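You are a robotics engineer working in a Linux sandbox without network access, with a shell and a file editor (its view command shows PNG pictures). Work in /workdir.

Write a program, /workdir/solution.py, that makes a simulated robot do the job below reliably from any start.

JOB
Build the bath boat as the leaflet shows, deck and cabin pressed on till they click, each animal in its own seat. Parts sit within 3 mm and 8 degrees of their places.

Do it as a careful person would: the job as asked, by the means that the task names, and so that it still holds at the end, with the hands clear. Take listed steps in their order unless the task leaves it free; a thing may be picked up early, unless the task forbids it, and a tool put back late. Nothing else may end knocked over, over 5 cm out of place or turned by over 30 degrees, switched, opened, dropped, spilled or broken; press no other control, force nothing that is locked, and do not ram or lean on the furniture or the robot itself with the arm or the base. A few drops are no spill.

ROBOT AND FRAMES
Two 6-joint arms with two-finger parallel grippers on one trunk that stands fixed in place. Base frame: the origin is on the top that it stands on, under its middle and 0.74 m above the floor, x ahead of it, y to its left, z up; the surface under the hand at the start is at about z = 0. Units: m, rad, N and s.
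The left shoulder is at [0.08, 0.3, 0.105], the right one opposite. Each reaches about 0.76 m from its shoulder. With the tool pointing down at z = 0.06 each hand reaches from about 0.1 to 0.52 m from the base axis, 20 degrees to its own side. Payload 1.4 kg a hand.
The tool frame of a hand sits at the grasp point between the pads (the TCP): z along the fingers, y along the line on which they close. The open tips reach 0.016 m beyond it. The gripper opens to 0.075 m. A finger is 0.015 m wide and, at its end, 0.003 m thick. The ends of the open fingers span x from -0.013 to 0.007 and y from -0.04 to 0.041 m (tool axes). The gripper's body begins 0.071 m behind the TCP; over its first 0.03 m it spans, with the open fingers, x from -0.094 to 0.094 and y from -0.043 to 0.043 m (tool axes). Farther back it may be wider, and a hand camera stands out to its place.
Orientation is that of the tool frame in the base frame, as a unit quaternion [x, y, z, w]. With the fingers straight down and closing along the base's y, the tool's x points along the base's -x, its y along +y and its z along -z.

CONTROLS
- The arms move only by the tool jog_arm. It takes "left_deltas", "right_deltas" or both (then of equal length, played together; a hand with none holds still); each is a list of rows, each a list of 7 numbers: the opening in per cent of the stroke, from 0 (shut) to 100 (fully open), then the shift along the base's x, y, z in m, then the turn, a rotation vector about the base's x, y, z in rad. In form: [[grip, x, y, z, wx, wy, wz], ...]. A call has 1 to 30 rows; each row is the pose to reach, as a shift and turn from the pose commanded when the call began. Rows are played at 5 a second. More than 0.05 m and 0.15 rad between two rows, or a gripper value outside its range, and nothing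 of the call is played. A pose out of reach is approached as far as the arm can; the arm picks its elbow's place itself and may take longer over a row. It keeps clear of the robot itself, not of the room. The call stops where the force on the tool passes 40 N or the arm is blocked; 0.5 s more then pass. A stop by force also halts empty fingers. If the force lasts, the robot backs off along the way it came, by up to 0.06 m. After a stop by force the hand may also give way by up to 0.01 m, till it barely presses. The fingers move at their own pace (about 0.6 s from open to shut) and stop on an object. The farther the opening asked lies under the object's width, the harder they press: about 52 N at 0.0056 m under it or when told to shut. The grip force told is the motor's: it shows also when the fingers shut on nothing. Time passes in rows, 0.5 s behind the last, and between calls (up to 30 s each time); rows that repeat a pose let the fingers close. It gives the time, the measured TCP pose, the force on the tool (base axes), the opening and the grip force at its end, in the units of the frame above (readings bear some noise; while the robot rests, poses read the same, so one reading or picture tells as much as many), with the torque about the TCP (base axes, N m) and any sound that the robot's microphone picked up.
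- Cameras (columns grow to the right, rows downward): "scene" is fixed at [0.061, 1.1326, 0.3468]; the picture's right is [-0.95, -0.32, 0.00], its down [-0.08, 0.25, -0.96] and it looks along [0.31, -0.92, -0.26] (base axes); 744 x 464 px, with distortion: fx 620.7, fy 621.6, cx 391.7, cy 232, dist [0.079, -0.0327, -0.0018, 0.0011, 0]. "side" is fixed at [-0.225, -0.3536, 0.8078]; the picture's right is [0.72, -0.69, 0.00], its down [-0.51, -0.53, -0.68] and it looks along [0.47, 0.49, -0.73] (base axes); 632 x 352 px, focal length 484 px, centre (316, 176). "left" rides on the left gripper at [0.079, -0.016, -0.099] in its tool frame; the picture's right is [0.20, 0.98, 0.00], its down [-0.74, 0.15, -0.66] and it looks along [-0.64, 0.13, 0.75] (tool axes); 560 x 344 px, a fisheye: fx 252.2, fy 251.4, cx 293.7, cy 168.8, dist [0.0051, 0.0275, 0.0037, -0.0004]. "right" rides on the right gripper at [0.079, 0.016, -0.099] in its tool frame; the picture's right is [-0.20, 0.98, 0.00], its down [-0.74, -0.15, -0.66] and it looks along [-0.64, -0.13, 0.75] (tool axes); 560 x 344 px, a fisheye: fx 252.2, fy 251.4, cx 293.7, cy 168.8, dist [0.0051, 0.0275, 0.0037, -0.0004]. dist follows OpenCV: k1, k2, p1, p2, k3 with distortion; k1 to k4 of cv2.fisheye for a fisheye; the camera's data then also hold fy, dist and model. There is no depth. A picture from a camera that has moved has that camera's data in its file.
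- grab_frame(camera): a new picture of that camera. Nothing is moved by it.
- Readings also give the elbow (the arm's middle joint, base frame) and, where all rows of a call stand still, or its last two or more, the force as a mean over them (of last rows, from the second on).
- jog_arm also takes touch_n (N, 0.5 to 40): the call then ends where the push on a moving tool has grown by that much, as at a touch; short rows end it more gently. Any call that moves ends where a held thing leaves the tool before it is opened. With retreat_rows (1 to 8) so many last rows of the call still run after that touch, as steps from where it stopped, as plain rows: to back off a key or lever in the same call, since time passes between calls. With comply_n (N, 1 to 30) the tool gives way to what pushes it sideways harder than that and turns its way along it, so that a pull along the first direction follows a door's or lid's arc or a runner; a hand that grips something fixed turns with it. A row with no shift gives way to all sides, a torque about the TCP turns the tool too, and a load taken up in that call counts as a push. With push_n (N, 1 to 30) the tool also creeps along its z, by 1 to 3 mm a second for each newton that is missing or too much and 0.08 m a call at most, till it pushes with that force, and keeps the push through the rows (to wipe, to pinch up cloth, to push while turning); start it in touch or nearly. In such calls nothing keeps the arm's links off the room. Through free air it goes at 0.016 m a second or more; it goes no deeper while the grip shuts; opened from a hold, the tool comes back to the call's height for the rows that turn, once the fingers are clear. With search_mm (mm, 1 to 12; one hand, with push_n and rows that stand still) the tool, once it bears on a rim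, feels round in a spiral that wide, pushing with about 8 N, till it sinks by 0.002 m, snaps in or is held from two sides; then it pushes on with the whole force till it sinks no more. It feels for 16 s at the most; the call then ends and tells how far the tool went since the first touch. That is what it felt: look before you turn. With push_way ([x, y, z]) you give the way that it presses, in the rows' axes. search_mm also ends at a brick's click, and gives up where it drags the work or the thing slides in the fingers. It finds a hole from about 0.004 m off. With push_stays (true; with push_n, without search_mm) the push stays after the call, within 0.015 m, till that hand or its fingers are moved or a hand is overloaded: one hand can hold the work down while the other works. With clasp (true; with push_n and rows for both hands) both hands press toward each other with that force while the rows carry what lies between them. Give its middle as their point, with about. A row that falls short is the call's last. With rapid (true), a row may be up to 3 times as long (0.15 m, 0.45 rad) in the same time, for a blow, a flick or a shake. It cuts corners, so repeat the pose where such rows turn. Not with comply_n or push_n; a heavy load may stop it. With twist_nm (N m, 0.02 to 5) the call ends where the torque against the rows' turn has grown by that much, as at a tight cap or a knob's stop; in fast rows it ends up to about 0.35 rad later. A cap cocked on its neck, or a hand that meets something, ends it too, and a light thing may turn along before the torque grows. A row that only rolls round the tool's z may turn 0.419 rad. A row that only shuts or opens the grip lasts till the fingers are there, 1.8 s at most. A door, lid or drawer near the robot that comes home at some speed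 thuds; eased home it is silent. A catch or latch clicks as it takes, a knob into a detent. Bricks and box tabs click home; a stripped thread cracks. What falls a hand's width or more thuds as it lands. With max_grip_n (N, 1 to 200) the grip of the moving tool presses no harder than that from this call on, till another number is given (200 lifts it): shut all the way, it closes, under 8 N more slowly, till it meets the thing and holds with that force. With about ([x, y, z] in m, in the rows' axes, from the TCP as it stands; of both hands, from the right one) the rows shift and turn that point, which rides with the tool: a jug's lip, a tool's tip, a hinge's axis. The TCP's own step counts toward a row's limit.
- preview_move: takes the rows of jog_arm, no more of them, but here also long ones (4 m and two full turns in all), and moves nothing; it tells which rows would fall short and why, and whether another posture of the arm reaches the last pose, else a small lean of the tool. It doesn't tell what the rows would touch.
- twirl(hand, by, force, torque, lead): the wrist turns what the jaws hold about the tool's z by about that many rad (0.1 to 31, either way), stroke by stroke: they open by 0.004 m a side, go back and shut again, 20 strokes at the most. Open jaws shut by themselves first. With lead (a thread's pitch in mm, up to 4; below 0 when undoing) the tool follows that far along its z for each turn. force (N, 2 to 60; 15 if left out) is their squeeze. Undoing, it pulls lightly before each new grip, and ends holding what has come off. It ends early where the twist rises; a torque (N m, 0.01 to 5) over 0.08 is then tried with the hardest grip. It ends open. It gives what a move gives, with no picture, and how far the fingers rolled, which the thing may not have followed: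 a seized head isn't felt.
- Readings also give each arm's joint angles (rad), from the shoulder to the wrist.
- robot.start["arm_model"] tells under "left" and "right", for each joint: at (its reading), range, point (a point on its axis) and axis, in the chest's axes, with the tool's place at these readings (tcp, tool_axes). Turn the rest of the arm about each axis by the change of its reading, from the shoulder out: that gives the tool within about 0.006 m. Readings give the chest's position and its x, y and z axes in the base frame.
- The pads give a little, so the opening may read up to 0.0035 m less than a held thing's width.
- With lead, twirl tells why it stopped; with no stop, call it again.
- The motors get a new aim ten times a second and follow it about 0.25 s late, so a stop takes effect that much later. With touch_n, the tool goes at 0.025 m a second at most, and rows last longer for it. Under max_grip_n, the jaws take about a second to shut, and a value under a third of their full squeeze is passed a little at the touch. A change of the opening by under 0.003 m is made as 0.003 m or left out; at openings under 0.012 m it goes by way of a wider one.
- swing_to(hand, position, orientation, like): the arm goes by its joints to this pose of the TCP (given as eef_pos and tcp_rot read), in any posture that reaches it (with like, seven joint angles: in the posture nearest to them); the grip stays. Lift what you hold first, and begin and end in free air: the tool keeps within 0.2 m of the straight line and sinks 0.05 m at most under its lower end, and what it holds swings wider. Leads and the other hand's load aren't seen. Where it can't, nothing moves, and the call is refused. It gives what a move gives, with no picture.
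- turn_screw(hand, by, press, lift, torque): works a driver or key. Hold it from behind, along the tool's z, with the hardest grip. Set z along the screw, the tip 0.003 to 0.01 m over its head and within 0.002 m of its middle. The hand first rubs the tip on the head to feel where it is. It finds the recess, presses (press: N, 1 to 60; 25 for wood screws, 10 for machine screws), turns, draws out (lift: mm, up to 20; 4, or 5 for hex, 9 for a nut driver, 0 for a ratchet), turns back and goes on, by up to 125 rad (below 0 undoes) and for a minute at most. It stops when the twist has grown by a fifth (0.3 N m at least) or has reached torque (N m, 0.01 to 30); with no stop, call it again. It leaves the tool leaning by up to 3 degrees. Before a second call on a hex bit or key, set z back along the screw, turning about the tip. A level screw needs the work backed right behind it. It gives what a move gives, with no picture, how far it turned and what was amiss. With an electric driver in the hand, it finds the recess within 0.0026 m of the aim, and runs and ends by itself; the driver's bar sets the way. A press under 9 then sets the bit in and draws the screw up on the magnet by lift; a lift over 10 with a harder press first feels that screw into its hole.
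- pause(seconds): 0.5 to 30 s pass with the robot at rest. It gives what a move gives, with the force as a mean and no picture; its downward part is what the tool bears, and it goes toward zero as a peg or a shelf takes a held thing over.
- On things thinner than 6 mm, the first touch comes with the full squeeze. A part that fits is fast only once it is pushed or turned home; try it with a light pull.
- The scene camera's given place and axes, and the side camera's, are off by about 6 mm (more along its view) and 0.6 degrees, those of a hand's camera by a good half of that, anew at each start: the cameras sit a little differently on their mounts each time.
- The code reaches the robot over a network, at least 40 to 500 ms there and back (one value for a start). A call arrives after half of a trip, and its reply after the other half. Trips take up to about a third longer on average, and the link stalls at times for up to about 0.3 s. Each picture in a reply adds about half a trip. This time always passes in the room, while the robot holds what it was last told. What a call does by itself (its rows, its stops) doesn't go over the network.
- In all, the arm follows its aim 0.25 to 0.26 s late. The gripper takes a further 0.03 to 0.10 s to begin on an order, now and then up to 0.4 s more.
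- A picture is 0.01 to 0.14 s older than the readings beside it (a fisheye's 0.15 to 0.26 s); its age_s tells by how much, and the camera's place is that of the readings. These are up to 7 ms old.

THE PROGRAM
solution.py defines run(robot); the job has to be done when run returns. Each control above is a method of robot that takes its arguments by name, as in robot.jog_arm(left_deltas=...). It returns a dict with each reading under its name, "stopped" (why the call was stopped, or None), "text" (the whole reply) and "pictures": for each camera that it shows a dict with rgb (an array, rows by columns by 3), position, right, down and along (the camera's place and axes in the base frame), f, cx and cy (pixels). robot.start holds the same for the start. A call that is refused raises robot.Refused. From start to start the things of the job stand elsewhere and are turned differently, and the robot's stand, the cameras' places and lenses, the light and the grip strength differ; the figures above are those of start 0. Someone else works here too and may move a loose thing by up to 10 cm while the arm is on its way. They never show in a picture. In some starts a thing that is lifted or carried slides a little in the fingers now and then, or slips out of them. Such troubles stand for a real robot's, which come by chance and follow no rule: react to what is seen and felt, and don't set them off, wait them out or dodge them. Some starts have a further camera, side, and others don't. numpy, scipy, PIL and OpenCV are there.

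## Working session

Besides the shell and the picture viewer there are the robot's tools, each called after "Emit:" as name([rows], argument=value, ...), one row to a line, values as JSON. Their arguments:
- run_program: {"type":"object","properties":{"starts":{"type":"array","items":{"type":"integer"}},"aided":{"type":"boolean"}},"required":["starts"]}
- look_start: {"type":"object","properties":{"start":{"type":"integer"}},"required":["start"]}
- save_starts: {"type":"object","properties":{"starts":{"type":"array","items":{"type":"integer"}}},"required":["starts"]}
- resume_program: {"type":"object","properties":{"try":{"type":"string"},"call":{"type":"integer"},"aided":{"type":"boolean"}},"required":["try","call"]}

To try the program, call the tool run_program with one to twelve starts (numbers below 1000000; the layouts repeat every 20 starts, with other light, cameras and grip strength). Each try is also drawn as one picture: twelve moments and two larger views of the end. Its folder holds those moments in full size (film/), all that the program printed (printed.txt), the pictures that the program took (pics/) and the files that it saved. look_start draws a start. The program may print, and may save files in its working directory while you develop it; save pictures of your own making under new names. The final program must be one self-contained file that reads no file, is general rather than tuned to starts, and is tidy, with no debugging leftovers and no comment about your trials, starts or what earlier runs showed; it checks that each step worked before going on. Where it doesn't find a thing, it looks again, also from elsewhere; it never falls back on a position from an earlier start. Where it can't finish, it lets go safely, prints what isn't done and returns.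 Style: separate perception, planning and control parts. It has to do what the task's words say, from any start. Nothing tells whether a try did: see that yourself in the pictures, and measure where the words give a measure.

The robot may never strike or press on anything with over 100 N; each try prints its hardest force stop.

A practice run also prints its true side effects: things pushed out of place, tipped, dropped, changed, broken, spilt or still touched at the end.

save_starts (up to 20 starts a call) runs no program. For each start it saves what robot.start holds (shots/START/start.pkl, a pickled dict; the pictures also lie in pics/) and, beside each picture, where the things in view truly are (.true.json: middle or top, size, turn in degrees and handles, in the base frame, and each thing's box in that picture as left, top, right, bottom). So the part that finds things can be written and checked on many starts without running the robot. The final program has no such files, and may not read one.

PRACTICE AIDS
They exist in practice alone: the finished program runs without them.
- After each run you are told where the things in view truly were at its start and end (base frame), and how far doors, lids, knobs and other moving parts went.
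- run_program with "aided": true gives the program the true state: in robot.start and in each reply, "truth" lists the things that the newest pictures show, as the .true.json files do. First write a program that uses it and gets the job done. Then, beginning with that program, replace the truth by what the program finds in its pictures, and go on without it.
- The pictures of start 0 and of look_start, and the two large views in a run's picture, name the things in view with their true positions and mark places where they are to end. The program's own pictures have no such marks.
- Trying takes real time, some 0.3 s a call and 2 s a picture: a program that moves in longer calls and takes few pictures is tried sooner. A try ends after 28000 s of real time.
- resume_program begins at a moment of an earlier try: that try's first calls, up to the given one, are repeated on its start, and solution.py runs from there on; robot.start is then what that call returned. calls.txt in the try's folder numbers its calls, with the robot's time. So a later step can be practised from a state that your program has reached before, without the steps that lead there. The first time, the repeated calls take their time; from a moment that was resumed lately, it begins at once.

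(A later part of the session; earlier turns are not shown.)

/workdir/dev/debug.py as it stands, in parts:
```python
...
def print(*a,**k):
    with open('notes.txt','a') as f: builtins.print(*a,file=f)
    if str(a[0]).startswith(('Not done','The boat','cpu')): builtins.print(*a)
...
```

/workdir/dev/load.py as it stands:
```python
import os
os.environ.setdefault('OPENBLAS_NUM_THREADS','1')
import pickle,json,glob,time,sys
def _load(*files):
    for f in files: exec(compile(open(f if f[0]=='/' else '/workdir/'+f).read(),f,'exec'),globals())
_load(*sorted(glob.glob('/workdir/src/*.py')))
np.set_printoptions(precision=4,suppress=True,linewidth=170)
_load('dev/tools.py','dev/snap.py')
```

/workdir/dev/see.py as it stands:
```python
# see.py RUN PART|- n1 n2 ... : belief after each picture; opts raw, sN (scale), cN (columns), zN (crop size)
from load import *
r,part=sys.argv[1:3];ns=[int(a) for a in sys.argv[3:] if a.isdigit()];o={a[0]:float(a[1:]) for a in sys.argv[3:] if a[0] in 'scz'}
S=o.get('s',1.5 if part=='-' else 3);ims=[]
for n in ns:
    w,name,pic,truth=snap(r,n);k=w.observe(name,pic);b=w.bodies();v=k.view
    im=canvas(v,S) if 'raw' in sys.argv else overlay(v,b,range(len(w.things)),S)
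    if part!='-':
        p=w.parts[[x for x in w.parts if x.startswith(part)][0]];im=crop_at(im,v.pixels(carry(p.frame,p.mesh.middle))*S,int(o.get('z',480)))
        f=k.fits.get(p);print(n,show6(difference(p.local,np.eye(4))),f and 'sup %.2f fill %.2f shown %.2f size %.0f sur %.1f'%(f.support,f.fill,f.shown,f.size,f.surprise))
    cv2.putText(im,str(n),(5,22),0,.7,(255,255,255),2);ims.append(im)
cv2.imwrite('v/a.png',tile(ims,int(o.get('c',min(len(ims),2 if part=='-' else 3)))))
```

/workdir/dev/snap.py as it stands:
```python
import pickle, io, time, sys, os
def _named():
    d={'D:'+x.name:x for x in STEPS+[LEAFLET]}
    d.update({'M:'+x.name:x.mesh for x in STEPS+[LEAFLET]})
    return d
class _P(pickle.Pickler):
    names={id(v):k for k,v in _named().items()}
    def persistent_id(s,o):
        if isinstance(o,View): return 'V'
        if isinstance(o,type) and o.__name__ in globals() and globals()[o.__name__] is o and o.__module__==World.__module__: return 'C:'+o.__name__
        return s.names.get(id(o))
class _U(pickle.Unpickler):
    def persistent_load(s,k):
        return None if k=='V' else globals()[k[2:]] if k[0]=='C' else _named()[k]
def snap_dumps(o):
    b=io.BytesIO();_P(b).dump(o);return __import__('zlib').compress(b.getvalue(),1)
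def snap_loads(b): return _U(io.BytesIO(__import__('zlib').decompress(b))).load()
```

```bash
cd /workdir; cat src/35_detect.py src/36_world.py
```

```text
# ======================================================================================
# Perception: finding things that are not yet known
# ======================================================================================

WORK_RADIUS = 0.76
WALL_GAP = 0.135  # from the middle of the leaflet to the wall that it stands before


def lying(millimetres, degrees):
    """The covariance of a thing that is known to stand on the table."""
    return spread((millimetres, millimetres, 0.15), (0.1, 0.1, degrees))


def standing(frame):
    """Whether a thing with this pose stands upright on the table."""
    return frame[2, 2] > 0.99 and frame[2, 3] < 3 * MM


def unrolled(mesh, frame):
    """The pose of a wheel, turned about its axle until it is as upright as it can be."""
    turn = pose(rot_y(math.atan2(frame[2, 0], frame[2, 2])))
    return frame @ shift(*mesh.middle) @ turn @ shift(*-mesh.middle)


def in_work_zone(points):
    aside = np.abs(points[..., 1]) - foot_of(1)[1, 3]
    return (np.hypot(points[..., 0] - foot_of(1)[0, 3], aside) < WORK_RADIUS) & (points[..., 0] > -0.25)


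def ground_points(view, rays, height):
    """Where rays meet a level plane; far away if they don't."""
    eye = view.pose[:3, 3]
    return eye + rays * (np.maximum(eye[2] - height, 0) / np.maximum(-rays[..., 2], 1e-3))[..., None]


def largest_patch(mask):
    labels, count = ndimage.label(mask, np.ones((3, 3)))
    return labels == 1 + np.argmax(np.bincount(labels.ravel())[1:]) if count else mask


def lined_up(backdrop, patch, mesh, frames):
    """The poses shifted sideways, each so that some point of the mesh shows in a patch of the view."""
    count = len(frames)
    rays = RANDOM.choice(backdrop.rays[patch], count)
    points = mesh.looks_from(mesh.middle - np.einsum("ki,kij->kj", rays, frames[:, :3, :3]))[0]
    anchors = carry(frames, points[np.arange(count), RANDOM.integers(INNER_POINTS, size=count), None])[:, 0]
    return pose(None, ground_points(backdrop.view, rays, anchors[:, 2]) - anchors) @ frames


def any_headings(count):
    return pose(rot_z(RANDOM.uniform(0, 2 * np.pi, count)))


def steps_for(mesh, tilt):
    """The size of the steps by which the pose of a mesh is sought, with a tilt in degrees."""
    reach = 2 + 0.2 * mesh.radius / MM
    return root(spread((reach, reach, 0), (tilt, tilt, 25)))


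def on_leaflet(across, up):
    """Points in the plane of the leaflet's face, which spans -1 to 1 across and 0 to 1 up."""
    across, up = (np.ravel(share) for share in np.meshgrid(across, up))
    return np.c_[152.5 * up - 96.5, 210 * across, 265 * up] * MM


def leaflet_votes(backdrop, frames):
    """How well a view bears out poses of the leaflet: print on it, none beside it, table before it."""
    in_camera = invert(backdrop.view.pose) @ frames

    def gains(paint, points):
        pixels, cell, shown = backdrop.locate(carry(in_camera, points))
        return backdrop.view.gains(paint, pixels) * (shown & ~backdrop.taken[cell])

    face = on_leaflet(np.linspace(-0.92, 0.92, 10), np.linspace(0.05, 0.93, 6))
    beside = np.r_[on_leaflet((-1.15, 1.15), np.linspace(0.1, 1, 7)), on_leaflet(np.linspace(-1, 1, 8), 1.13)]
    before = on_leaflet(np.linspace(-0.95, 0.95, 12), 0) - (0.018, 0, 0)
    facing = (invert(in_camera)[:, :3, 3] - face[0]) @ np.cross(face[-1] - face[0], face[1] - face[0]) > 0
    return (facing * gains(PRINT, face).mean(1) - gains(TABLE, face).clip(0).mean(1)
            - 0.8 * gains(PRINT, beside).clip(0).mean(1) + 0.5 * gains(TABLE, before).mean(1))


def find_leaflet(backdrops, believed, count=4000):
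    """The pose of the leaflet that several views bear out best, if clearly better than the believed one."""
    def votes(frames):
        return sum(leaflet_votes(backdrop, frames) for backdrop in backdrops)

    bearing, turn, distance = RANDOM.uniform((-2, -1.3, 0.3), (2, 1.3, 1), (count, 3)).T
    frames = pose(rot_z(bearing + turn), rot_z(bearing)[..., 0] * distance[:, None])
    frame, score = anneal(votes, frames, root(spread((50, 50, 0), (0, 0, 10))), crowd=250)
    return frame if score > 0.3 + (0.3 if believed is None else 1.05 * votes(believed[None])[0]) else None


class Search:
    """Goes through the patches of a view that nothing accounts for, to find upright things."""

    PATCHES = 24

    def __init__(self, backdrop, allowed, camera_doubt):
        self.backdrop, self.camera_doubt = backdrop, camera_doubt
        self.view = view = backdrop.view
        self.open = (allowed(ground_points(view, backdrop.rays, 0.02)) & view.shows(backdrop.pixels)
                     & (view.gains(TABLE, backdrop.pixels) < 0.5))

    def finds(self, meshes):
        """Yield a fit for each thing found, taking the largest patches first."""
        masks = {mesh: np.any([self.view.gains(paint, self.backdrop.pixels) > 0.3
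                               for paint in mesh.main_paints], 0) for mesh in meshes}
        for _ in range(self.PATCHES):
            free = self.open & ~self.backdrop.taken
            patch = max((largest_patch(mask & free) for mask in masks.values()), key=np.sum)
            if patch.sum() < 4:
                return
            fit = self._explain(patch, [mesh for mesh in meshes if np.sum(masks[mesh] & patch) > 0.3 * patch.sum()])
            if fit is not None:
                self.backdrop.add([(fit.mesh, fit.frame)])
                yield fit
            if np.mean(self.backdrop.taken[patch]) < 0.15:
                self.open &= ~patch

    def _explain(self, patch, rivals):
        """The fit of the mesh that best accounts for a patch, if any does."""
        proposals = [(*anneal(functools.partial(self.backdrop.scores, mesh, unseen=-0.2),
                              lined_up(self.backdrop, patch, mesh, any_headings(300)), steps_for(mesh, 0),
                              rounds=7, crowd=120), mesh) for mesh in rivals]
        best = max(score for _, score, _ in proposals)
        fits = [Fit(self.view, self.backdrop.bodies, mesh, frame, self.camera_doubt(frame[:3, 3]) + lying(3, 10), frame)
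                for frame, score, mesh in proposals if score > max(0.7 * best, 12)]
        return max(filter(self._is_new, fits), key=lambda fit: fit.merit, default=None)

    def _is_new(self, fit):
        """Whether a fit shows a thing, and not one that is known."""
        return (fit.support > 0.28 and fit.fill > 0.1 and fit.on_table > 0.3
                and all(norm((fit.frame - frame)[:3, 3]) > 0.012 for mesh, frame in fit.others if mesh is fit.mesh))


class Relief:
    """How high some things stand over the table."""

    CORNER, CELL, SHAPE = (-0.4, -1.2), 2 * MM, (750, 1200)

    def __init__(self, bodies):
        self.heights = np.zeros(self.SHAPE, np.float32)
        for mesh, frame in bodies:
            points = carry(frame, mesh.dots(0.8 * self.CELL))
            np.maximum.at(self.heights, self._cells(points), points[:, 2])

    def _cells(self, points):
        cells = np.clip((points[..., :2] - self.CORNER) / self.CELL, 0, np.subtract(self.SHAPE, 1)).astype(np.intp)
        return cells[..., 0], cells[..., 1]

    def settle(self, mesh, frames):
        """The poses raised or lowered until the mesh lies on what is under it."""
        points = carry(frames, mesh.dots(2 * MM + mesh.radius / 15))
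        return pose(None, np.outer(np.max(self.heights[self._cells(points)] - points[..., 2], 1), UP)) @ frames


class FallenSearch(Search):
    """Finds a thing that may lie anyhow, also on other things, with the help of the views before."""

    PATCHES = 5

    def __init__(self, backdrops, relief, seats, allowed, camera_doubt):
        super().__init__(backdrops[-1], allowed, camera_doubt)
        self.backdrops, self.relief, self.seats = backdrops, relief, seats

    def _explain(self, patch, rivals):
        mesh, = rivals
        proposals = self._propose(mesh, patch)
        best = max(score for _, score in proposals)
        refined = [self._refine(mesh, frame) for frame, score in proposals if score > max(0.5 * best, 12)]
        fit, merit = max(refined, key=lambda pair: pair[1], default=(None, 0))
        note("      rivals", [(round(m), round(f.frame[2, 2], 2)) for f, m in refined], [round(max(s, -999)) for _, s in proposals])
        return fit if merit > 0 and self._is_new(fit) else None

    def _propose(self, mesh, patch, count=900):
        """Poses that account for a patch, with their scores: upright, at rest, tilted or in the seat."""
        def score(frames):
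            total = sum(backdrop.scores(mesh, frames, -0.2 * (backdrop is self.backdrop))
                        for backdrop in self.backdrops)
            return np.where(mesh.mirrors & (frames[:, 2, 2] < 0.7), -np.inf, total)

        settle, proposals = functools.partial(self.relief.settle, mesh), []
        for rests, tilt in [(mesh.rests[:1], 0), (mesh.rests[:1], 8)] + [(mesh.rests, tilt) for tilt in (0, 0, 12, 50)]:
            heights = RANDOM.uniform(-0.05, 0.09, count).clip(0)
            frames = pose(rot_exp(RANDOM.normal(0, tilt * DEG, (count, 3))), np.outer(heights, UP))
            frames = lined_up(self.backdrop, patch, mesh, frames @ any_headings(count) @ RANDOM.choice(rests, count))
            proposals.append(anneal(score, settle(frames), steps_for(mesh, tilt / 2.5), 8, 120, settle))
        return proposals + [anneal(score, seat @ pose(rot_z(np.arange(24) * 15 * DEG)), root(spread(1, 4)), 4)
                            for seat in self.seats]

    def _refine(self, mesh, frame):
        """Fit a mesh to each view in turn, twice over. Returns the last fit and the merit of all."""
        doubt, fits = spread(2, 8), []
        for backdrop in self.backdrops * 2:
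            fit = Fit(backdrop.view, backdrop.bodies, mesh, frame, doubt + spread(0.7, 1), frame, (5, 3, 2))
            fits.append(fit)
            if fit.support > 0.2:
                frame, doubt = fit.frame, np.linalg.inv(np.linalg.inv(fit.prior) + fit.information)
        fits = fits[len(self.backdrops):]
        merit = sum(fit.outline * (fit.support - 0.15 + 0.2 * fit.fill) for fit in fits)
        denied = np.mean([fit.support < 0.22 for fit in fits if fit.plain] or [0]) > 0.4
        lift = abs(frame[2, 3] - self.relief.settle(mesh, frame[None])[0, 2, 3])
        return fits[-1], 0 if denied else merit * (1 + 0.05 * standing(frame)) / (1 + lift / 0.1)


def depth_within(sides, points):
    """How far points lie within a convex outline, seen from above."""
    return functools.reduce(np.minimum, (-(points[..., :2] @ side[:2]) - side[2] for side in sides))


class TableMap:
    """Where the table has been seen."""

    CELL = 0.01

    def __init__(self):
        x, y = np.meshgrid(np.arange(-0.5, 1.1, self.CELL), np.arange(-1.2, 1.2, self.CELL), indexing="ij")
        self.points = np.stack([x, y, np.zeros_like(x)], -1)
        self.votes = np.zeros(x.shape)
        self.known = np.array([(x, 0.33 * sign) for x in (0.03, 0.1) for sign in BOTH] + [(0, 0)])  # what it bears
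        self.sides = ConvexHull(self.known).equations

    def take_in(self, backdrop):
        gap = self.points - backdrop.view.pose[:3, 3]
        self.votes += backdrop.table_votes(self.points) * np.minimum(-gap[..., 2] / norm(gap) ** 3, 5)
        top = largest_patch(ndimage.binary_opening(self.votes > 0.1, np.ones((3, 3))))
        self.sides = ConvexHull(np.r_[self.points[top][:, :2], self.known]).equations

    def inside(self, points):
        """How far points lie within what looks like the table."""
        return depth_within(self.sides, points)

    def surely_inside(self, points, things):
        """How far points lie within the ground between all that stands or stood on the table."""
        ground = np.concatenate([self.known] + [thing.footprint for thing in things if thing.loose])
        return depth_within(ConvexHull(ground).equations, points)
# ======================================================================================
# Perception: the world as the cameras show it
# ======================================================================================

MOUNT_DOUBT = spread(3.5, 0.35)  # how far a hand's camera may sit from its given place


def joints_read(sign, angles, position):
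    """The joints as read, sharpened by the finer reading of the tool's position."""
    joints = np.delete(angles, 2)
    frames = link_frames(sign, joints)
    moves = joint_twists(sign, frames)[:3]
    gap = position - frames[6, :3, 3]
    return joints + moves.T @ np.linalg.solve(moves @ moves.T + 0.02 * np.eye(3), gap)


def table_colour(view):
    """The bluest of the pale colours that cover much of the work zone."""
    pixels = np.stack(np.meshgrid(np.arange(0, view.width, 5), np.arange(0, view.height, 5)), -1)
    colours = cv2.blur(view.rgb, (5, 5))[::5, ::5]
    ground = ground_points(view, view.rays(pixels) @ view.pose[:3, :3].T, 0)
    colours = colours[view.shows(pixels) & in_work_zone(ground) & (colours.mean(-1) > 45)]
    tints = colour_features(colours / 128)[:, :2]
    blueness = tints[:, 1] - tints[:, 0]
    company = cKDTree(tints).query_ball_point(tints, 0.006, return_length=True) * (blueness < 0.2)
    tint = tints[np.argmax(np.where(company > 0.25 * company.max(), blueness, -1))]
    for _ in range(8):
        alike = norm(tints - tint) < 0.012
        tint = tints[alike].mean(0)
    return colours[alike].mean(0) / colours[alike].mean() * np.percentile(colours[alike].mean(1), 60)


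class Camera(Node):
    def __init__(self, belief, picture, arm=None):
        seen_from = View(picture).pose
        if arm is None:
            super().__init__(belief, None, seen_from, spread(8, 0.7))
        else:
            self.mount = invert(ideal_tool(arm.sign, arm.joints)) @ seen_from
            super().__init__(belief, arm, self.mount, MOUNT_DOUBT)
        self.white, self.pictures, self.view = None, 0, None

    def doubt_at(self, point):
        """How far off a thing at this point may seem, from the doubt about the camera alone."""
        return self.belief.doubt(lever(np.eye(3), point - self.frame[:3, 3]) @ self.jacobian())

    def develop(self, picture):
        self.view = view = View(picture)
        if self.parent is not None:
            arm = self.parent
            joints = ideal_joints(arm.sign, view.pose @ invert(self.mount))
            if np.all(np.abs(joints - arm.joints) < 0.1):
                arm.read(joints, arm.drive)
        view.pose = self.frame
        if self.white is None:
            self.white = table_colour(view)
        view.colour = view.rgb / self.white
        self.pictures += 1
        return view


class Thing(Node):
    """A part: loose on the table, held by an arm, or sitting on another part."""

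    def __init__(self, belief, design):
        super().__init__(belief, None, np.eye(4), spread(0, 0))
        self.design, self.name, self.mesh = design, design.name, design.mesh
        self.found = False
        self.touched = False  # whether a hand, or what it holds, may be moving it
< truncated lines 306-427 >
...er for other in self.arms.values() if other is not arm)

    @property
    def things(self):
        return [thing for thing in (self.leaflet, *self.parts.values()) if thing.root.found]

    @property
    def missing(self):
        return [part for part in self.parts.values() if not part.found]

    def before_wall(self, points):
        """How far points lie on this side of the wall behind the leaflet."""
        if not self.leaflet.found:
            return np.ones(points.shape[:-1])
        return WALL_GAP - (points - self.leaflet.frame[:3, 3]) @ rot_z(heading(self.leaflet.frame))[:, 0]

    def may_hold_parts(self, points):
        return in_work_zone(points) & (self.before_wall(points) > -0.02)

    def may_hold(self, part, points):
        """Which points a lost part may have got to."""
        near = norm((points - part.frame[:3, 3])[..., :2]) < part.stray + part.mesh.radius
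        return near & self.may_hold_parts(points)

    def group(self, root):
        return [root] + [part for part in self.parts.values() if part.root is root and part is not root]

    def whole_mesh(self, root):
        """The mesh of a part together with all that sits on it."""
        back = invert(root.frame)
        return joined(tuple((part.mesh, tuple((back @ part.frame).round(3).ravel() + 0.0))
                            for part in self.group(root)))

    def bodies(self, without=()):
        """Every known body as a mesh with its frame; leaving out an arm leaves out its fingers."""
        bodies = [(thing.mesh, thing.frame) for thing in self.things if thing not in without]
        for arm in self.arms.values():
            bodies += [*zip(LINKS, arm.links), (PALM, arm.frame)]
            bodies += [(mesh, arm.frame @ shift(y=sign * arm.width / 2))
                       for mesh, sign in zip(FINGERS, BOTH) if arm not in without]
        return bodies + [(POST, np.eye(4))]

    def observe(self, name, picture):
        """Take in a picture. Returns the fit of each thing that it bears out."""
        look = Look(self, self.cameras[name], picture)
        self._forget_a_little(look.camera)
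        if look.camera.pictures <= 8 and name in SIDES and self.arms[name].held is None:
            look.calibrate_mount()
        if not self.leaflet.found or sum(camera.pictures for camera in self.cameras.values()) < 10:
            self._find_leaflet(look.view)
        else:
            self.leaflet_views = []
        look.track()
        if self.missing:
            look.search()
        if not self.missing:
            self.recent = []
        self.guesses = [guess for guess in self.guesses if guess.evidence > 0 and self.missing]
        return look

    def _find_leaflet(self, view):
        """Place the leaflet by the latest views together: one alone often shows too little of it."""
        leaflet = self.leaflet
        self.leaflet_views = self.leaflet_views[-8:] + [Backdrop(view, self.bodies([leaflet]))]
        frame = find_leaflet(self.leaflet_views, leaflet.frame if leaflet.found else None)
        if frame is not None:
            leaflet.put(None, frame, lying(20, 4))
            leaflet.found = True

    def _forget_a_little(self, camera):
        """Keep the belief open to correction, most of all while it rests on few pictures."""
        share = 0.015 + 0.15 / camera.pictures
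        if camera.parent is not None:
            span = camera.parent.span
            self.belief.cov[span, span] += np.diag(share * ArmModel.DOUBT) ** 2
        for part in self.parts.values():
            if part.loose:
                part.loosen(part.play(0.15 + 3 * share, 0.1 + 3 * share))


def seat_of(world, part):
    return world.parts[part.design.base].frame @ shift(*np.array(part.design.seat) * MM)


class Look:
    """The work on one picture."""

    def __init__(self, world, camera, picture):
        self.world, self.camera, self.belief = world, camera, world.belief
        self.view = camera.develop(picture)
        self.fits = {}  # the things that the picture bears out
        self.denied = []  # the things that should show well, and don't
        self.rough = {}  # where things roughly show, in the camera's frame

    def calibrate_mount(self):
        """Find how a hand's camera sits, from the empty fingers that it shows."""
        arm = self.camera.parent
        jacobian = Node.jacobian_against(arm, self.camera)
        others, mesh, prior = self.world.bodies([arm]), gripper_mesh(round(arm.width, 4)), self.belief.doubt(jacobian)
        fit = Fit(self.view, others, mesh, arm.frame, prior)
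        moves = [np.eye(4)] + [align(self.view, others, [(mesh, arm.frame)], prior + MOUNT_DOUBT) for _ in range(3)]
        rival = max((Fit(self.view, others, mesh, arm.frame, prior + MOUNT_DOUBT, move @ arm.frame, (9, 6, 4, 3, 2))
                     for move in moves), key=lambda fit: fit.support)
        if rival.support > max(fit.support + 0.06, 0.35):
            note("mount", round(fit.support, 2), round(rival.support, 2), show6(rival.step))
            self.camera.loosen(MOUNT_DOUBT)
            fit = rival
        if fit.support > 0.35:
            self._update(jacobian, fit)

    def track(self):
        """Fit every known thing in view; give up those that are plainly no longer there."""
        world = self.world
        sizes = {thing: self._size(thing) for thing in world.things}
        seen = sorted((thing for thing in sizes if sizes[thing] > 70),
                      key=lambda thing: (thing is world.leaflet, -sizes[thing]))
        self._align([thing for thing in seen if thing.root.loose and thing is not world.leaflet][:6])
        for root in dict.fromkeys(thing.root for thing in seen):
            members = [thing for thing in seen if thing.root is root]
            if self._follow(members[0]) or root is not world.leaflet and self._recover(root, members[0]):
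                root.denials = 0
                for thing in members[1:]:
                    thing.denials = 0 if self._follow(thing) else thing.denials + (thing in self.denied)
            elif root.loose and not root.touched and root.denials > 2:
                root.lose()

    def _align(self, things):
        """If the camera's own pose is in doubt, first find roughly where all things show."""
        if len(things) > 1:
            first, prior = things[0], self._prior(things[0])
            if blur(self.view, first.mesh, first.frame, prior)[1] > 2:
                move = align(self.view, self.world.bodies(things),
                             [(thing.mesh, thing.frame) for thing in things], prior)
                self.rough = {thing: invert(self.view.pose) @ move @ thing.frame for thing in things}

    def _size(self, thing):
        _, _, shown, size = sighting(self.view, self.world.bodies([thing]), thing.mesh, thing.frame)
        return size * (shown[:INNER_POINTS].mean() > 0.15)

    def _prior(self, thing):
        return self.belief.doubt(thing.jacobian_against(self.camera))

    def _update(self, jacobian, fit, weight=1.0):
        self.belief.update(jacobian, *(weight * term for term in fit.measurement()))
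        self.view.pose = self.camera.frame

    def _follow(self, thing):
        """Fit a thing where it is believed to be."""
        others = self.world.bodies([thing])
        guess = self.view.pose @ self.rough[thing] if thing in self.rough else None
        fit = Fit(self.view, others, thing.mesh, thing.frame, self._prior(thing), guess)
        if guess is not None and not fit.good:
            fit = Fit(self.view, others, thing.mesh, thing.frame, fit.prior)
        if thing.root.held or thing.root.touched:
            fit = self._allow_for_shift(thing, fit)
        if fit.size > 250 and fit.fill > 0.1 and fit.shown > 0.5:
            fit = self._compare_turns(thing, fit)
        if fit.good:
            same_view = thing.parent is not None and thing.parent is self.camera.parent
            thing.repeats = (thing.repeats + 1) * same_view
            self._update(thing.jacobian_against(self.camera), fit, max(thing.repeats, 1) ** -2.0)
            self.fits[thing] = fit
        elif fit.plain:
            self.denied.append(thing)
        return fit.good

    def _allow_for_shift(self, thing, fit):
        """Loosen a thing that is being handled if the picture says that it has shifted."""
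        root = thing.root
        if any(other.root is root for other in self.fits):
            return fit
        play = root.play(2.5, min(4, 0.25 / root.mesh.radius))
        arm = lever(np.eye(3), thing.frame[:3, 3] - root.frame[:3, 3])
        wide = Fit(self.view, fit.others, thing.mesh, thing.frame, fit.prior + arm @ play @ arm.T,
                   fit.frame, (6, 3, 2))
        odds = wide.evidence(wide.prior) - wide.evidence(fit.prior)
        note("shift" if odds > 2 else "", thing.name, round(odds, 1), round(fit.support, 2), round(wide.support, 2), show6(wide.step))
        if not wide.good or wide.support < fit.support - 0.02 or odds < (8 if root.held else 2):
            return fit
        root.loosen(play)
        root.repeats = 0
        return wide

    def _compare_turns(self, thing, fit):
        """A small part's outline says little about the way it faces: let its paints decide."""
        eye = unit(carry(invert(thing.frame), self.view.pose[:3, 3])) * fit.scale
        if (thing.design.turns == ROUND or thing.mesh.radius > 0.05
                or np.max(thing.turn_views @ eye) > 0.85 * fit.scale ** 2):
            return fit
        axis = np.r_[0, 0, 0, thing.frame[:3, 2]]
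        doubt = thing.play(1.5, 0) + np.outer(axis, axis) * (12 * DEG) ** 2
        turns = pose(rot_z(np.arange(len(thing.turn_votes)) * 30 * DEG))
        rivals = [Fit(self.view, fit.others, thing.mesh, frame, fit.prior + doubt, frame, (3, 2))
                  for frame in fit.frame @ turns]
        scores = np.array([rival.painted() + 0.5 * fit.size * rival.support for rival in rivals])
        thing.turn_votes += (scores - scores.max()) / (fit.size + 500)
        thing.turn_views = np.r_[thing.turn_views, [eye]]
        best = np.argmax(thing.turn_votes + 0.005 * np.eye(len(turns))[0])
        if best == 0 or not rivals[best].good:
            return fit
        note("turn", thing.name, best, thing.turn_votes.round(3))
        thing.rename_turn(turns[best])
        thing.turn_votes = np.roll(thing.turn_votes, -best)
        thing.loosen(doubt)
        return Fit(self.view, fit.others, thing.mesh, thing.frame, self._prior(thing), rivals[best].frame)

    def _recover(self, root, largest):
        """Fit a thing, with all that sits on it, that has shifted a little."""
        play = root.play(6, min(12, 0.5 / root.mesh.radius))
        others, mesh = self.world.bodies(self.world.group(root)), self.world.whole_mesh(root)
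        fit = Fit(self.view, others, mesh, root.frame, self._prior(root) + play)
        if not fit.good or fit.shown < 0.3 or fit.support < 0.35:
            if largest in self.denied and (fit.plain or largest is root):
                root.denials += 1 + (fit.size > 2000) + 2 * (fit.fill < 0)
            return False
        note("recovered", root.name, show6(fit.step))
        root.loosen(play)
        root.repeats = 0
        self._update(root.jacobian_against(self.camera), fit)
        self.fits[largest] = fit
        self.denied = [thing for thing in self.denied if thing is not largest]
        return True

    def search(self):
        """Look for the missing parts, and believe in those that have been sighted well enough."""
        world = self.world
        bodies, unsighted = world.bodies(), list(world.guesses)
        for fit in self._finds(bodies):
            part = next((part for part in world.missing if world.whole_mesh(part) is fit.mesh), None)
            fallen = part is not None and part.stray > 0
            guess = self._add_sighting(fit, 0.015 if fallen else 0.045)
            needed = 2.2 if fallen or fit.mesh.mirrors else 1.2
            unsighted = [other for other in unsighted if other is not guess]
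            if part and self.camera.parent and guess.evidence > needed and fit.weight > 0.5:
                self._adopt(part, fit)
                world.guesses.remove(guess)
        for guess in unsighted:
            _, _, shown, size = sighting(self.view, bodies, guess.mesh, guess.frame)
            guess.evidence -= (shown.mean() > 0.8) * min(size / 500, 1)

    def _finds(self, bodies):
        """Yield fits of what the known bodies don't account for."""
        world, backdrop = self.world, Backdrop(self.view, bodies)
        world.table.take_in(backdrop)
        fallen = [part for part in world.missing if part.stray]
        if len(fallen) < len(world.missing):
            meshes = [world.whole_mesh(part) for part in world.parts.values()
                      if part.parent is None and part not in fallen]
            yield from Search(backdrop, world.may_hold_parts, self.camera.doubt_at).finds(dict.fromkeys(meshes))
        if fallen:
            parts = [part for part in world.parts.values() if part.root.loose]
            supports = [(part.mesh, part.frame) for part in parts]
            world.recent = world.recent[-3:] + [Backdrop(self.view, world.bodies(parts))]
            world.recent[-1].add(supports, bare=False)
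        for part in fallen:
            part.stray += 0.01
            seats = [seat_of(world, part) for base in parts if base.name == part.design.base]
            search = FallenSearch(world.recent, Relief(supports), seats, functools.partial(world.may_hold, part),
                                  self.camera.doubt_at)
            yield from search.finds([world.whole_mesh(part)])

    def _add_sighting(self, fit, reach):
        """Add a sighting to the guess that it agrees with, or to a new one."""
        def apart(guess):
            return norm(carry(guess.frame - fit.frame, fit.mesh.middle)) + (guess.mesh is not fit.mesh)

        guess = min(self.world.guesses, key=apart, default=None)
        if guess is None or apart(guess) > reach:
            guess = Guess(fit.mesh, fit.frame)
            self.world.guesses.append(guess)
        guess.evidence += fit.weight
        if fit.weight >= guess.best:
            guess.frame, guess.best = fit.frame, fit.weight
        return guess

    def _adopt(self, thing, fit):
        """Bring a newly found thing into the belief."""
        seen = unrolled(thing.mesh, fit.frame) if thing.design.rolls else fit.frame
        upright = not thing.stray or standing(seen)
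        frame = pose(rot_z(heading(seen)), seen[:3, 3] * [1, 1, 0]) if upright else seen
        thing.put(None, frame, lying(30, 20) if upright else spread((10, 10, 2.5), 8))
        thing.found, thing.denials = True, 0
        thing.forget_turns()
        self.fits[thing] = Fit(self.view, self.world.bodies(self.world.group(thing)), fit.mesh, frame,
                               self._prior(thing), seen, (3, 2))
        self._update(thing.jacobian_against(self.camera), self.fits[thing])
```

```bash
cd /workdir; sed -n 64,195p src/36_world.py
```

```text
    def __init__(self, belief, design):
        super().__init__(belief, None, np.eye(4), spread(0, 0))
        self.design, self.name, self.mesh = design, design.name, design.mesh
        self.found = False
        self.touched = False  # whether a hand, or what it holds, may be moving it
        self.stray = 0.0  # how far from its last place it is sought lying anyhow, if it is lost
        self.dislike = dict.fromkeys(SIDES, 0.0)  # for each arm and grasp, how badly it and its like have done
        self.taken_from = np.eye(4)  # where it was last picked up
        self.denials = 0  # how many pictures in a row have spoken against it
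        self.repeats = 0  # how many pictures have shown it sitting in the fingers as it does now
        self.forget_turns()

    def forget_turns(self):
        self.turn_votes = np.zeros(12 // (self.design.turns or 12))
        self.turn_views = np.zeros((1, 3))  # whence its turns were compared, scaled by sharpness

    def rename_turn(self, turn):
        """Take it that the thing is turned about its own upright axis from where it was believed."""
        self.local, self.turn_views = self.local @ turn, self.turn_views @ turn[:3, :3]

    @property
    def root(self):
        return self.parent.root if isinstance(self.parent, Thing) else self

    @property
    def loose(self):
        return self.found and self.parent is None

    @property
    def held(self):
        return isinstance(self.parent, ArmModel)

    @property
    def seated(self):
        return isinstance(self.parent, Thing)

    @property
    def upright(self):
        return self.frame[2, 2] > 0.97

    @property
    def rest(self):
        """The steady way to lie on the table that is most like the way in which it lies, or last lay."""
        frame = self.taken_from if self.held else self.frame
        return self.mesh.rests[np.argmax(self.mesh.rests[:, 2, :3] @ frame[2, :3])]

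    @property
    def bottom(self):
        return carry(self.frame, self.mesh.corners)[:, 2].min()

    @property
    def perched(self):
        """Whether it lies loose on another part."""
        return self.loose and self.bottom > 3 * MM

    @property
    def footprint(self):
        points = carry(self.frame, self.mesh.corners)
        return points[points[:, 2] < points[:, 2].min() + 3 * MM, :2]

    def play(self, millimetres, degrees):
        """The covariance of a chance movement, which keeps an upright thing on the table."""
        if self.held:
            arm = lever(self.parent.frame[:3, :3], self.frame[:3, 3] - self.parent.frame[:3, 3])
            return arm @ spread(millimetres * np.array([1, 0.1, 1]), degrees * np.array([0.3, 1.5, 0.3])) @ arm.T
        if self.loose and not self.touched and self.frame[2, 2] > 0.999 and abs(self.frame[2, 3]) < 1 * MM:
            return spread((millimetres, millimetres, 0), (0, 0, degrees))
        return spread(millimetres, degrees)

    def lay(self, millimetres, degrees):
        """Take it that the thing has come to rest upright on the table."""
        self.hand_to(None, 0)
        kept = np.eye(len(self.belief.cov))[self.span] * np.array([[1, 1, 0, 0, 0, 1]]).T
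        self.belief.restate(self.span, kept, lying(millimetres, degrees))
        self.local = pose(rot_z(heading(self.local)), self.local[:3, 3] * [1, 1, 0])
        self.touched = False

    def lose(self):
        self.hand_to(None, 0)
        self.found, self.touched, self.stray = False, False, 0.14


@dataclasses.dataclass(eq=False)
class Guess:
    """Something that has been sighted, but not often or well enough to be relied on."""

    mesh: Mesh
    frame: np.ndarray
    evidence: float = 0.0
    best: float = 0.0


@functools.lru_cache(4)
def joined(members):
    """One mesh for several parts, given as pairs of a mesh and its flattened pose in the first."""
    def moved(kind):
        return [placed(solid, np.reshape(at, (4, 4))[:3, :3], np.reshape(at, (4, 4))[:3, 3] / MM)
                for mesh, at in members for solid in getattr(mesh, kind)]
    return members[0][0] if len(members) == 1 else Mesh(moved("solids"), moved("vague"))


class World:
    """The arms, the cameras and the things, kept up to date from readings and pictures."""

    def __init__(self, start):
        self.belief = Belief()
        self.arms = {side: ArmModel(self.belief, side, self.joints_in(start, side), start[side + "_width"])
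                     for side in SIDES}
        self.cameras = {name: Camera(self.belief, picture, self.arms.get(name))
                        for name, picture in start["pictures"].items()}
        self.parts = {design.name: Thing(self.belief, design) for design in STEPS}
        self.leaflet = Thing(self.belief, LEAFLET)
        self.table, self.guesses = TableMap(), []
        self.leaflet_views, self.recent = [], []  # the latest backdrops, while something is sought

    @staticmethod
    def joints_in(reply, side):
        return joints_read(SIDES[side], reply[side + "_joint angles"], reply[side + "_eef_pos"])

    def read(self, reply, commands):
        for side, arm in self.arms.items():
            joints = self.joints_in(reply, side)
            arm.read(joints, np.clip((commands[side] - joints) / 0.005, -1, 1))
            arm.width = reply[side + "_width"]

    def other(self, arm):
        return next(other for other in self.arms.values() if other is not arm)

    @property
    def things(self):
        return [thing for thing in (self.leaflet, *self.parts.values()) if thing.root.found]
```

```bash
cd /workdir; cat src/60_job.py src/46_scout.py
```

```text
# ======================================================================================
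# The job
# ======================================================================================


class Builder:
    """Goes through the leaflet's steps, and takes up again whatever goes wrong."""

    PATIENCE = 12  # how many setbacks one step may have

    def __init__(self, robot):
        self.worker = Worker(robot)
        self.world, self.driver = self.worker.world, self.worker.driver
        self.hull = self.world.parts["hull"]
        self.done, self.cleared = set(), set()
        self.setbacks = dict.fromkeys(self.world.parts.values(), 0)
        self.hop, self.streak = None, 0  # the hop under way, and how many have been begun since one went well

    @property
    def undone(self):
        return [part for part in self.world.parts.values() if part not in self.done]

    def build(self):
        while self.undone and self.setbacks[part := self.undone[0]] < self.PATIENCE:
            self.streak += 1
            with self._working_on(part):
                self._advance(part)
                self.streak = 0
            with self._working_on(part):
                self._inspect()

    def clear_hands(self):
        for arm in self.world.arms.values():
            self._wind_up(arm)

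    @contextlib.contextmanager
    def _working_on(self, part):
        """Recover from what goes wrong meanwhile, and count it against a step."""
        self.hop = None
        try:
            yield
        except MISHAPS as mishap:
            print(f"At the {part.name}: {mishap}.")
            note("mishap", "" if isinstance(mishap, Setback) else __import__("traceback").format_exc())
            self._recover()
            self._count_setback(part, getattr(mishap, "gravity", 1))

    def _count_setback(self, part, gravity):
        """With half the patience spent, a part may not lie as believed: it is sought afresh."""
        if part.loose and self.setbacks[part] < self.PATIENCE / 2 <= self.setbacks[part] + gravity:
            self._seek_anew(part)
        self.setbacks[part] += gravity

    def _seek_anew(self, part):
        part.lose()
        self.worker.scout.renew(part.frame[:3, 3])

    def _advance(self, part):
        """Make one hop that serves a step."""
        self.worker.survey(self.world.parts.values())
        self._find([self.hull] + [part] * (not part.seated))
        if part.seated:
            return self._verify(part)
        self.hop = hop = next(filter(None, self._options(part)), None)
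        note("==", part.name, hop and hop.part.name, hop and hop_text(self.world, hop.part, hop))
        if hop is None and part is self.hull and not part.held:
            return self.done.add(part)
        if hop is None:
            self.worker.examine([part])
            raise Setback("no grasp is in reach", 3)
        if not hop.part.held:
            self.worker.pick(hop)
        if hop.site is None:
            Seating(self.worker, hop).carry_out()
            return self._verify(part, self.worker.look(hop.arm))
        self.worker.put_down(hop)
        self.setbacks[part] += 0.5
        if part is self.hull:
            self.done.add(part)
        elif hop.part is not part:
            self.cleared.add(hop.part)

    def _options(self, part):
        """Plan hops for a step, the best first: with its own part, or with one that is, or will be, in the way."""
        world, others = self.world, [other for other in self.undone if other is not part]
        held = [other for other in others if other.held]
        if part is self.hull:
            yield plan_berth(world, part)
        elif held:
            yield plan_clearing(world, held[0])
        elif part.held:
            if self.streak <= 3:
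                yield plan_hop(world, part)
            yield plan_clearing(world, part)
        else:
            movable = [other for other in others if other.loose and other not in self.cleared]
            yield from (plan_clearing(world, other) for other in others
                        if other.perched or other in movable and boxed_in(world, other))
            yield plan_hop(world, part)
            yield from (plan_clearing(world, other) for other in hindrances(world, part) if other in movable)
            if not world.parts["deck"].seated:
                yield plan_berth(world, self.hull)

    def _find(self, parts):
        for _ in range(2):
            self.worker.survey(parts)
            lost = [part for part in parts if not part.found]
            if not lost:
                return
            for part in lost:
                part.stray = 2.0
            self.worker.scout.renew()
        raise Setback(f"the {lost[0].name} isn't to be seen", 6)

    def _verify(self, part, look=None):
        """See that a part that has been let go sits as it should; a figure, from two sides."""
        figure = part.design.figure
        for attempt in range(4):
            seen = look is not None and part in look.fits
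            note("seated", seen, show6(seat_error(self.world, part)))
            if seen and sits_well(self.world, part) and attempt >= figure:
                axes = lever(seat_of(self.world, part)[:3, :3].T, np.zeros(3))[:5]
                part.constrain(part.parent, axes, -seat_error(self.world, part)[:5], [0.7 * MM] * 3 + [0.7 * DEG] * 2)
                return self.done.add(part)
            if attempt < 3:
                part.loosen(spread(0.5, (1, 1, 4)) if seen and attempt < figure else spread(1.5, 3))
                look = self.worker.examine([part])
        self._undo(part, seen)
        raise Setback(f"the {part.name} doesn't sit right", 0)

    def _inspect(self):
        """Look again at parts that pictures have spoken against, and at all of them in the end."""
        suspects = [part for part in self.world.parts.values() if part in self.done and part.seated
                    and part.parent is not self.hull and not part.design.clicks
                    and (part.denials > 1 or not self.undone)]
        for part in suspects:
            part.loosen(spread(1, 2))
            part.denials = min(part.denials, 1)
        for _ in range(3 * bool(suspects)):
            self.worker.examine(suspects)
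        for part in suspects:
            note("inspect", part.name, part.denials, show6(seat_error(self.world, part)))
            if part in self.done and (part.denials > 2 or not sits_well(self.world, part, 1.2)):
                print(f"The {part.name} has left its seat.")
                self._undo(part, seen=part.denials <= 2)

    def _undo(self, part, seen):
        """Take a part, and all on it, for loose again."""
        for other in self.world.parts.values():
            if other.parent is part:
                self._undo(other, seen)
        self.done.discard(part)
        self.setbacks[part] += 2
        part.hand_to(None, 0)
        if not seen:
            self._seek_anew(part)

    def _recover(self):
        """Bring the hands into the open, with what they still hold."""
        if self.hop is not None:
            hop, grasps = self.hop, grasps_of(self.hop.part.design)
            gaps = np.minimum(*(grasps.gaps_from(grasps.tools[k]) for k in (hop.pick, hop.place)))
            hop.part.dislike[hop.arm.side] += 0.1 + 0.4 * np.exp(-gaps / 0.4)
        for arm in self.world.arms.values():
            with contextlib.suppress(*MISHAPS):
                self.driver.relax(arm)
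            if arm.held and arm.width < arm.grip - 3 * MM:
                self._seek_anew(arm.held)
                arm.held = None
            with contextlib.suppress(*MISHAPS):
                self.worker.withdraw(arm)
        if self.hull.touched:
            self.hull.lay(2, 2)

    def _wind_up(self, arm):
        """Put down what a hand still holds, at worst where it came from, and take the hand away."""
        for attempt in range(3):
            try:
                if part := arm.held:
                    hop = plan_clearing(self.world, part) if attempt < 2 else None
                    self.worker.put_down(hop or Hop(part, arm, 0, 0, part.taken_from, 0))
                return self.worker.park(arm, self.world.other(arm).links)
            except MISHAPS:
                self._recover()


def run(robot):
    builder = Builder(robot)
    try:
        builder.build()
    finally:
        builder.clear_hands()
    if builder.undone:
        print("Not done: " + ", ".join(part.name for part in builder.undone))
    else:
        print("The boat is built.")
# ======================================================================================
# Planning: where to look and where to wait
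# ======================================================================================

SAFE_HEIGHT = 0.1  # a hand above this clears every loose part, known or not


def random_postures(count, low, high):
    """Joints with the bearing, shoulder, elbow, outward lean, side lean and roll within bounds."""
    joints = RANDOM.uniform(low, high, (count, 6))
    joints[:, 3] = np.pi - joints[:, 1] - joints[:, 2] - joints[:, 3]
    joints[:, 4] += np.pi / 2
    return joints[np.isfinite(strain(joints))]


def in_the_clear(world, room, joints):
    """Whether postures are fit to stay in: high enough, over the table and away from all things."""
    over_table = world.table.inside(room.arm.links_at(joints)[:, 6, :3, 3]) > 0
    return (room.heights(joints) > SAFE_HEIGHT) & over_table & (room.clearance(joints) > 0.02)


def waiting_postures(world, arm, other_links):
    """Folded postures that suit the other arm's next posture, those that leave most room first."""
    room = Room.as_it_is(world, arm)
    joints = np.r_[random_postures(400, (-2.0, -0.6, 1.7, 0, -0.1, -0.3), (2.0, -0.2, 2.3, 0.5, 0.1, 0.3)),
                   random_postures(200, (-2.3, -0.2, 1.0, 0, -0.1, -0.3), (0.5, 0.5, 2.0, 0.5, 0.1, 0.3))]
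    joints = joints[in_the_clear(world, room, joints)]
    room.avoid(other_links)
    places = arm.links_at(joints)[:, 3:, :3, 3]
    inward = np.max(-arm.sign * places[..., 1], 1) + 0.15 * np.max(places[..., 0], 1)
    way, gaps = norm((joints - arm.joints) * JOINT_PACE), room.clearance(joints).clip(max=0.02)
    return joints[np.argsort(inward + 0.1 * way - 100 * gaps)]


class Scout:
    """Keeps track of the ground that is still to be looked over, and chooses viewpoints."""

    def __init__(self, world):
        self.world = world
        x, y = np.meshgrid(np.arange(-0.24, 0.85, 0.03), np.arange(-1.05, 1.06, 0.03))
        spots = np.c_[x.ravel(), y.ravel(), np.full(x.size, 0.015)]
        self.spots = spots[in_work_zone(spots)]
        self.need = np.ones(len(self.spots))
        self.eyes = []  # whence the pictures were taken

    def renew(self, around=None):
        """Make all ground worth another look, most of all around a point."""
        self.need = np.ones(len(self.spots))
        if around is not None:
            self.need += 12 * np.exp(-norm((self.spots - around)[:, :2]) / 0.08)

    def take_in(self, look):
        self.eyes.append(look.view.pose[:3, 3])
        sharpness = self._sharpness(look.view, carry(invert(look.view.pose), self.spots))
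        if self.world.missing:
            shown = Backdrop(look.view, self.world.bodies()).shows(self.spots)
            self.need *= 1 - 0.75 * sharpness * np.where(shown, 1, 0.3)

    @staticmethod
    def _sharpness(view, points):
        """How well points in a camera's frame would show, from 0 to 1."""
        scale = view.focal[0] / np.maximum(norm(points), 0.01) * MM
        return view.shows(view.project(points), 25) * (points[..., 2] > 0) * np.clip(2 * scale - 0.7, 0, 1)

    def next_views(self):
        """Views of the ground that most needs it, and of the unsure sightings of missing parts."""
        world = self.world
        likely = (world.table.inside(self.spots) > -0.06) & (world.before_wall(self.spots) > 0)
        wanted = [world.whole_mesh(part) for part in world.missing]
        guesses = [guess.frame[:3, 3] for guess in world.guesses if guess.mesh in wanted]
        return self.views_of(np.concatenate([self.spots[likely], np.reshape(guesses, (-1, 3))]),
                             np.r_[self.need[likely], np.full(len(guesses), 25)])

    def views_of(self, points, weights, arms=None):
        """Arms with postures from which weighted points show well, each with its worth, best first."""
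        views = []
        for arm in arms or [arm for arm in self.world.arms.values() if arm.held is None]:
            camera = self.world.cameras[arm.side]
            joints = random_postures(1500, (-2.4, -0.5, 0.7, -0.2, -0.5, -1.8), (2.4, 0.9, 2.2, 0.8, 0.5, 1.8))
            tools = arm.links_at(joints)[:, 6]
            level = np.abs(tools[:, 2, 3] - SAFE_HEIGHT - 0.08) < 0.06
            joints, eyes = joints[level], tools[level] @ camera.local
            seen, novelty = carry(invert(eyes), points), norm(eyes[:, None, :3, 3] - self.eyes[-4:]).min(1)
            fingers = Backdrop(camera.view, [(gripper_mesh(STROKE), camera.view.pose @ invert(camera.local))])
            worth = (self._sharpness(camera.view, seen) * fingers.locate(seen)[2]) @ weights
            worth *= np.minimum(novelty / 0.1, 1) / (1 + 0.6 * norm((joints - arm.joints) * JOINT_PACE))
            best = np.argsort(-worth)[:60]
            best = best[in_the_clear(self.world, Room.as_it_is(self.world, arm), joints[best])]
            views += [(worth[k], arm, joints[k]) for k in best]
        return sorted(views, key=lambda view: -view[0])
```

```bash
cd /workdir/dev; python3 see.py 030_start170 ballast 9 33 45 47 2>&1 | tail -10; python3 - <<'E'
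from load import *
import pickle
log=pickle.load(open('../runs/030_start170/log.pkl','rb'))
print(type(log), len(log))
E
```

```text
9 [225.8 171.6 -0.0 | -0.0 0.0 -81.0] sup 0.49 fill 0.53 shown 0.89 size 686 sur 0.0
    turn roof 5 [-0.062 -0.363 -0.434 -0.366 -0.359  0.   ]
33 [224.3 171.4 -0.0 | 0.0 0.0 -81.5] sup 0.35 fill 0.63 shown 0.67 size 392 sur 9.7
45 [224.7 172.2 -0.0 | 0.0 0.0 -82.1] sup 0.41 fill 0.63 shown 0.85 size 1539 sur 3.6
47 [224.9 172.4 0.0 | 0.0 0.0 -82.2] sup 0.39 fill 0.44 shown 0.94 size 1636 sur 3.6
<class 'list'> 261
```

View /workdir/dev/v/a.png

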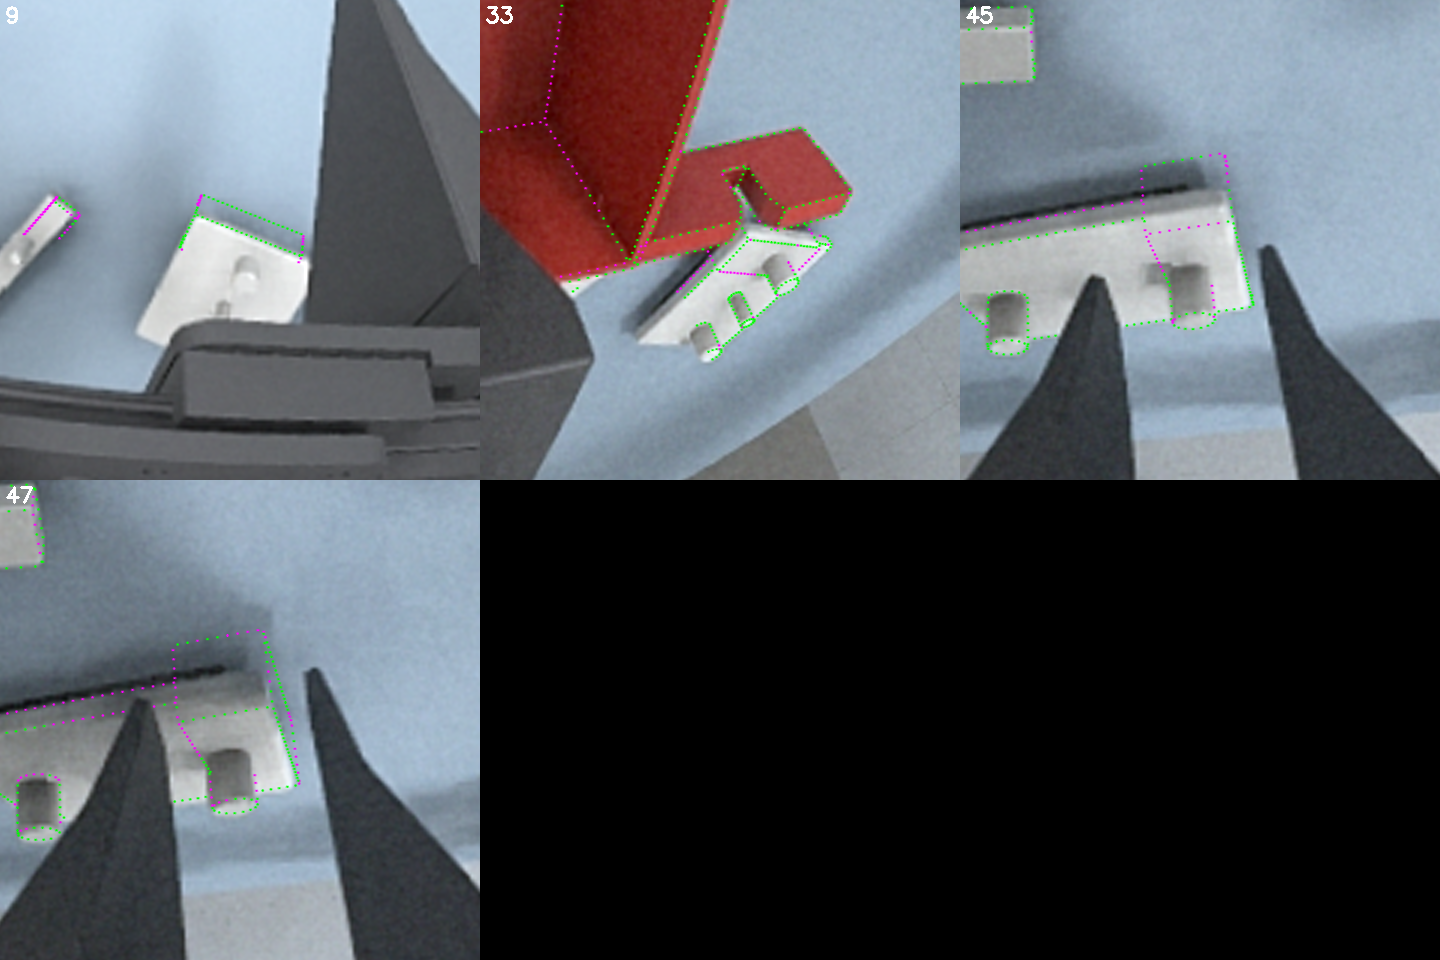

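```bash
cd /workdir; ls runs/030_start170 runs/030_start170/pics | head -40; cat dev/see.py; cat dev/t66.py
```

```text
runs/030_start170:
calls.txt
film
film.png
log.pkl
notes.txt
pics
printed.txt
snap
solution.py

runs/030_start170/pics:
000_left.json
000_left.png
000_right.json
000_right.png
000_scene.json
000_scene.png
000_side.json
000_side.png
004_left.json
004_left.png
008_right.json
008_right.png
012_left.json
012_left.png
015_right.json
015_right.png
019_left.json
019_left.png
022_right.json
022_right.png
026_right.json
026_right.png
033_right.json
033_right.png
036_right.json
036_right.png
038_right.json
038_right.png
# see.py RUN PART|- n1 n2 ... : belief after each picture; opts raw, sN (scale), cN (columns), zN (crop size)
from load import *
r,part=sys.argv[1:3];ns=[int(a) for a in sys.argv[3:] if a.isdigit()];o={a[0]:float(a[1:]) for a in sys.argv[3:] if a[0] in 'scz'}
S=o.get('s',1.5 if part=='-' else 3);ims=[]
for n in ns:
    w,name,pic,truth=snap(r,n);k=w.observe(name,pic);b=w.bodies();v=k.view
    im=canvas(v,S) if 'raw' in sys.argv else overlay(v,b,range(len(w.things)),S)
    if part!='-':
        p=w.parts[[x for x in w.parts if x.startswith(part)][0]];im=crop_at(im,v.pixels(carry(p.frame,p.mesh.middle))*S,int(o.get('z',480)))
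        f=k.fits.get(p);print(n,show6(difference(p.local,np.eye(4))),f and 'sup %.2f fill %.2f shown %.2f size %.0f sur %.1f'%(f.support,f.fill,f.shown,f.size,f.surprise))
    cv2.putText(im,str(n),(5,22),0,.7,(255,255,255),2);ims.append(im)
cv2.imwrite('v/a.png',tile(ims,int(o.get('c',min(len(ims),2 if part=='-' else 3)))))
# replay the search for a lost part over successive pictures: t66.py RUN PART a b
from load import *
import load;load.note=lambda *a:0
r,name=sys.argv[1:3];a,b=map(int,sys.argv[3:5]);rec=[];gs=[];ims=[]
on=Look._note
def nt(s,fit,re):
    g=on(s,fit,re);print('     find',[p.name for p in s.world.parts.values() if p.mesh is fit.mesh][:1],(carry(fit.frame,fit.mesh.middle)/MM).round(),'up',fit.frame[:3,2].round(2),'hd %.0f sup %.2f fill %.2f shown %.2f w %.2f ev %.2f'%(heading(fit.frame)/DEG,fit.support,fit.fill,fit.shown,fit.weight,g.evidence));s.last=fit;return g
Look._note=nt
for n in snaps(r):
    if a<=n<=b:
        w,cam,pic,truth=snap(r,n);p=w.parts[name]
        if p.found: p.lose()
        w.recent=rec;w.guesses=gs;t=time.time();k=w.observe(cam,pic);rec=w.recent;gs=w.guesses
        print(n,cam[0],'%.1fs'%(time.time()-t),'FOUND'*p.found,[np.round(np.array(x['centre'])*1000) for x in truth if name.split()[-1] in x['name']])
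        if hasattr(k,'last') and len(ims)<6:
            im=overlay(k.view,[(k.last.mesh,k.last.frame)]+w.bodies([p]),[0],3);ims.append(crop_at(im,k.view.pixels(carry(k.last.frame,k.last.mesh.middle))*3,360))
        if p.found: gs=[];rec=[]
if ims: cv2.imwrite('v/a.png',tile(ims,3))
```

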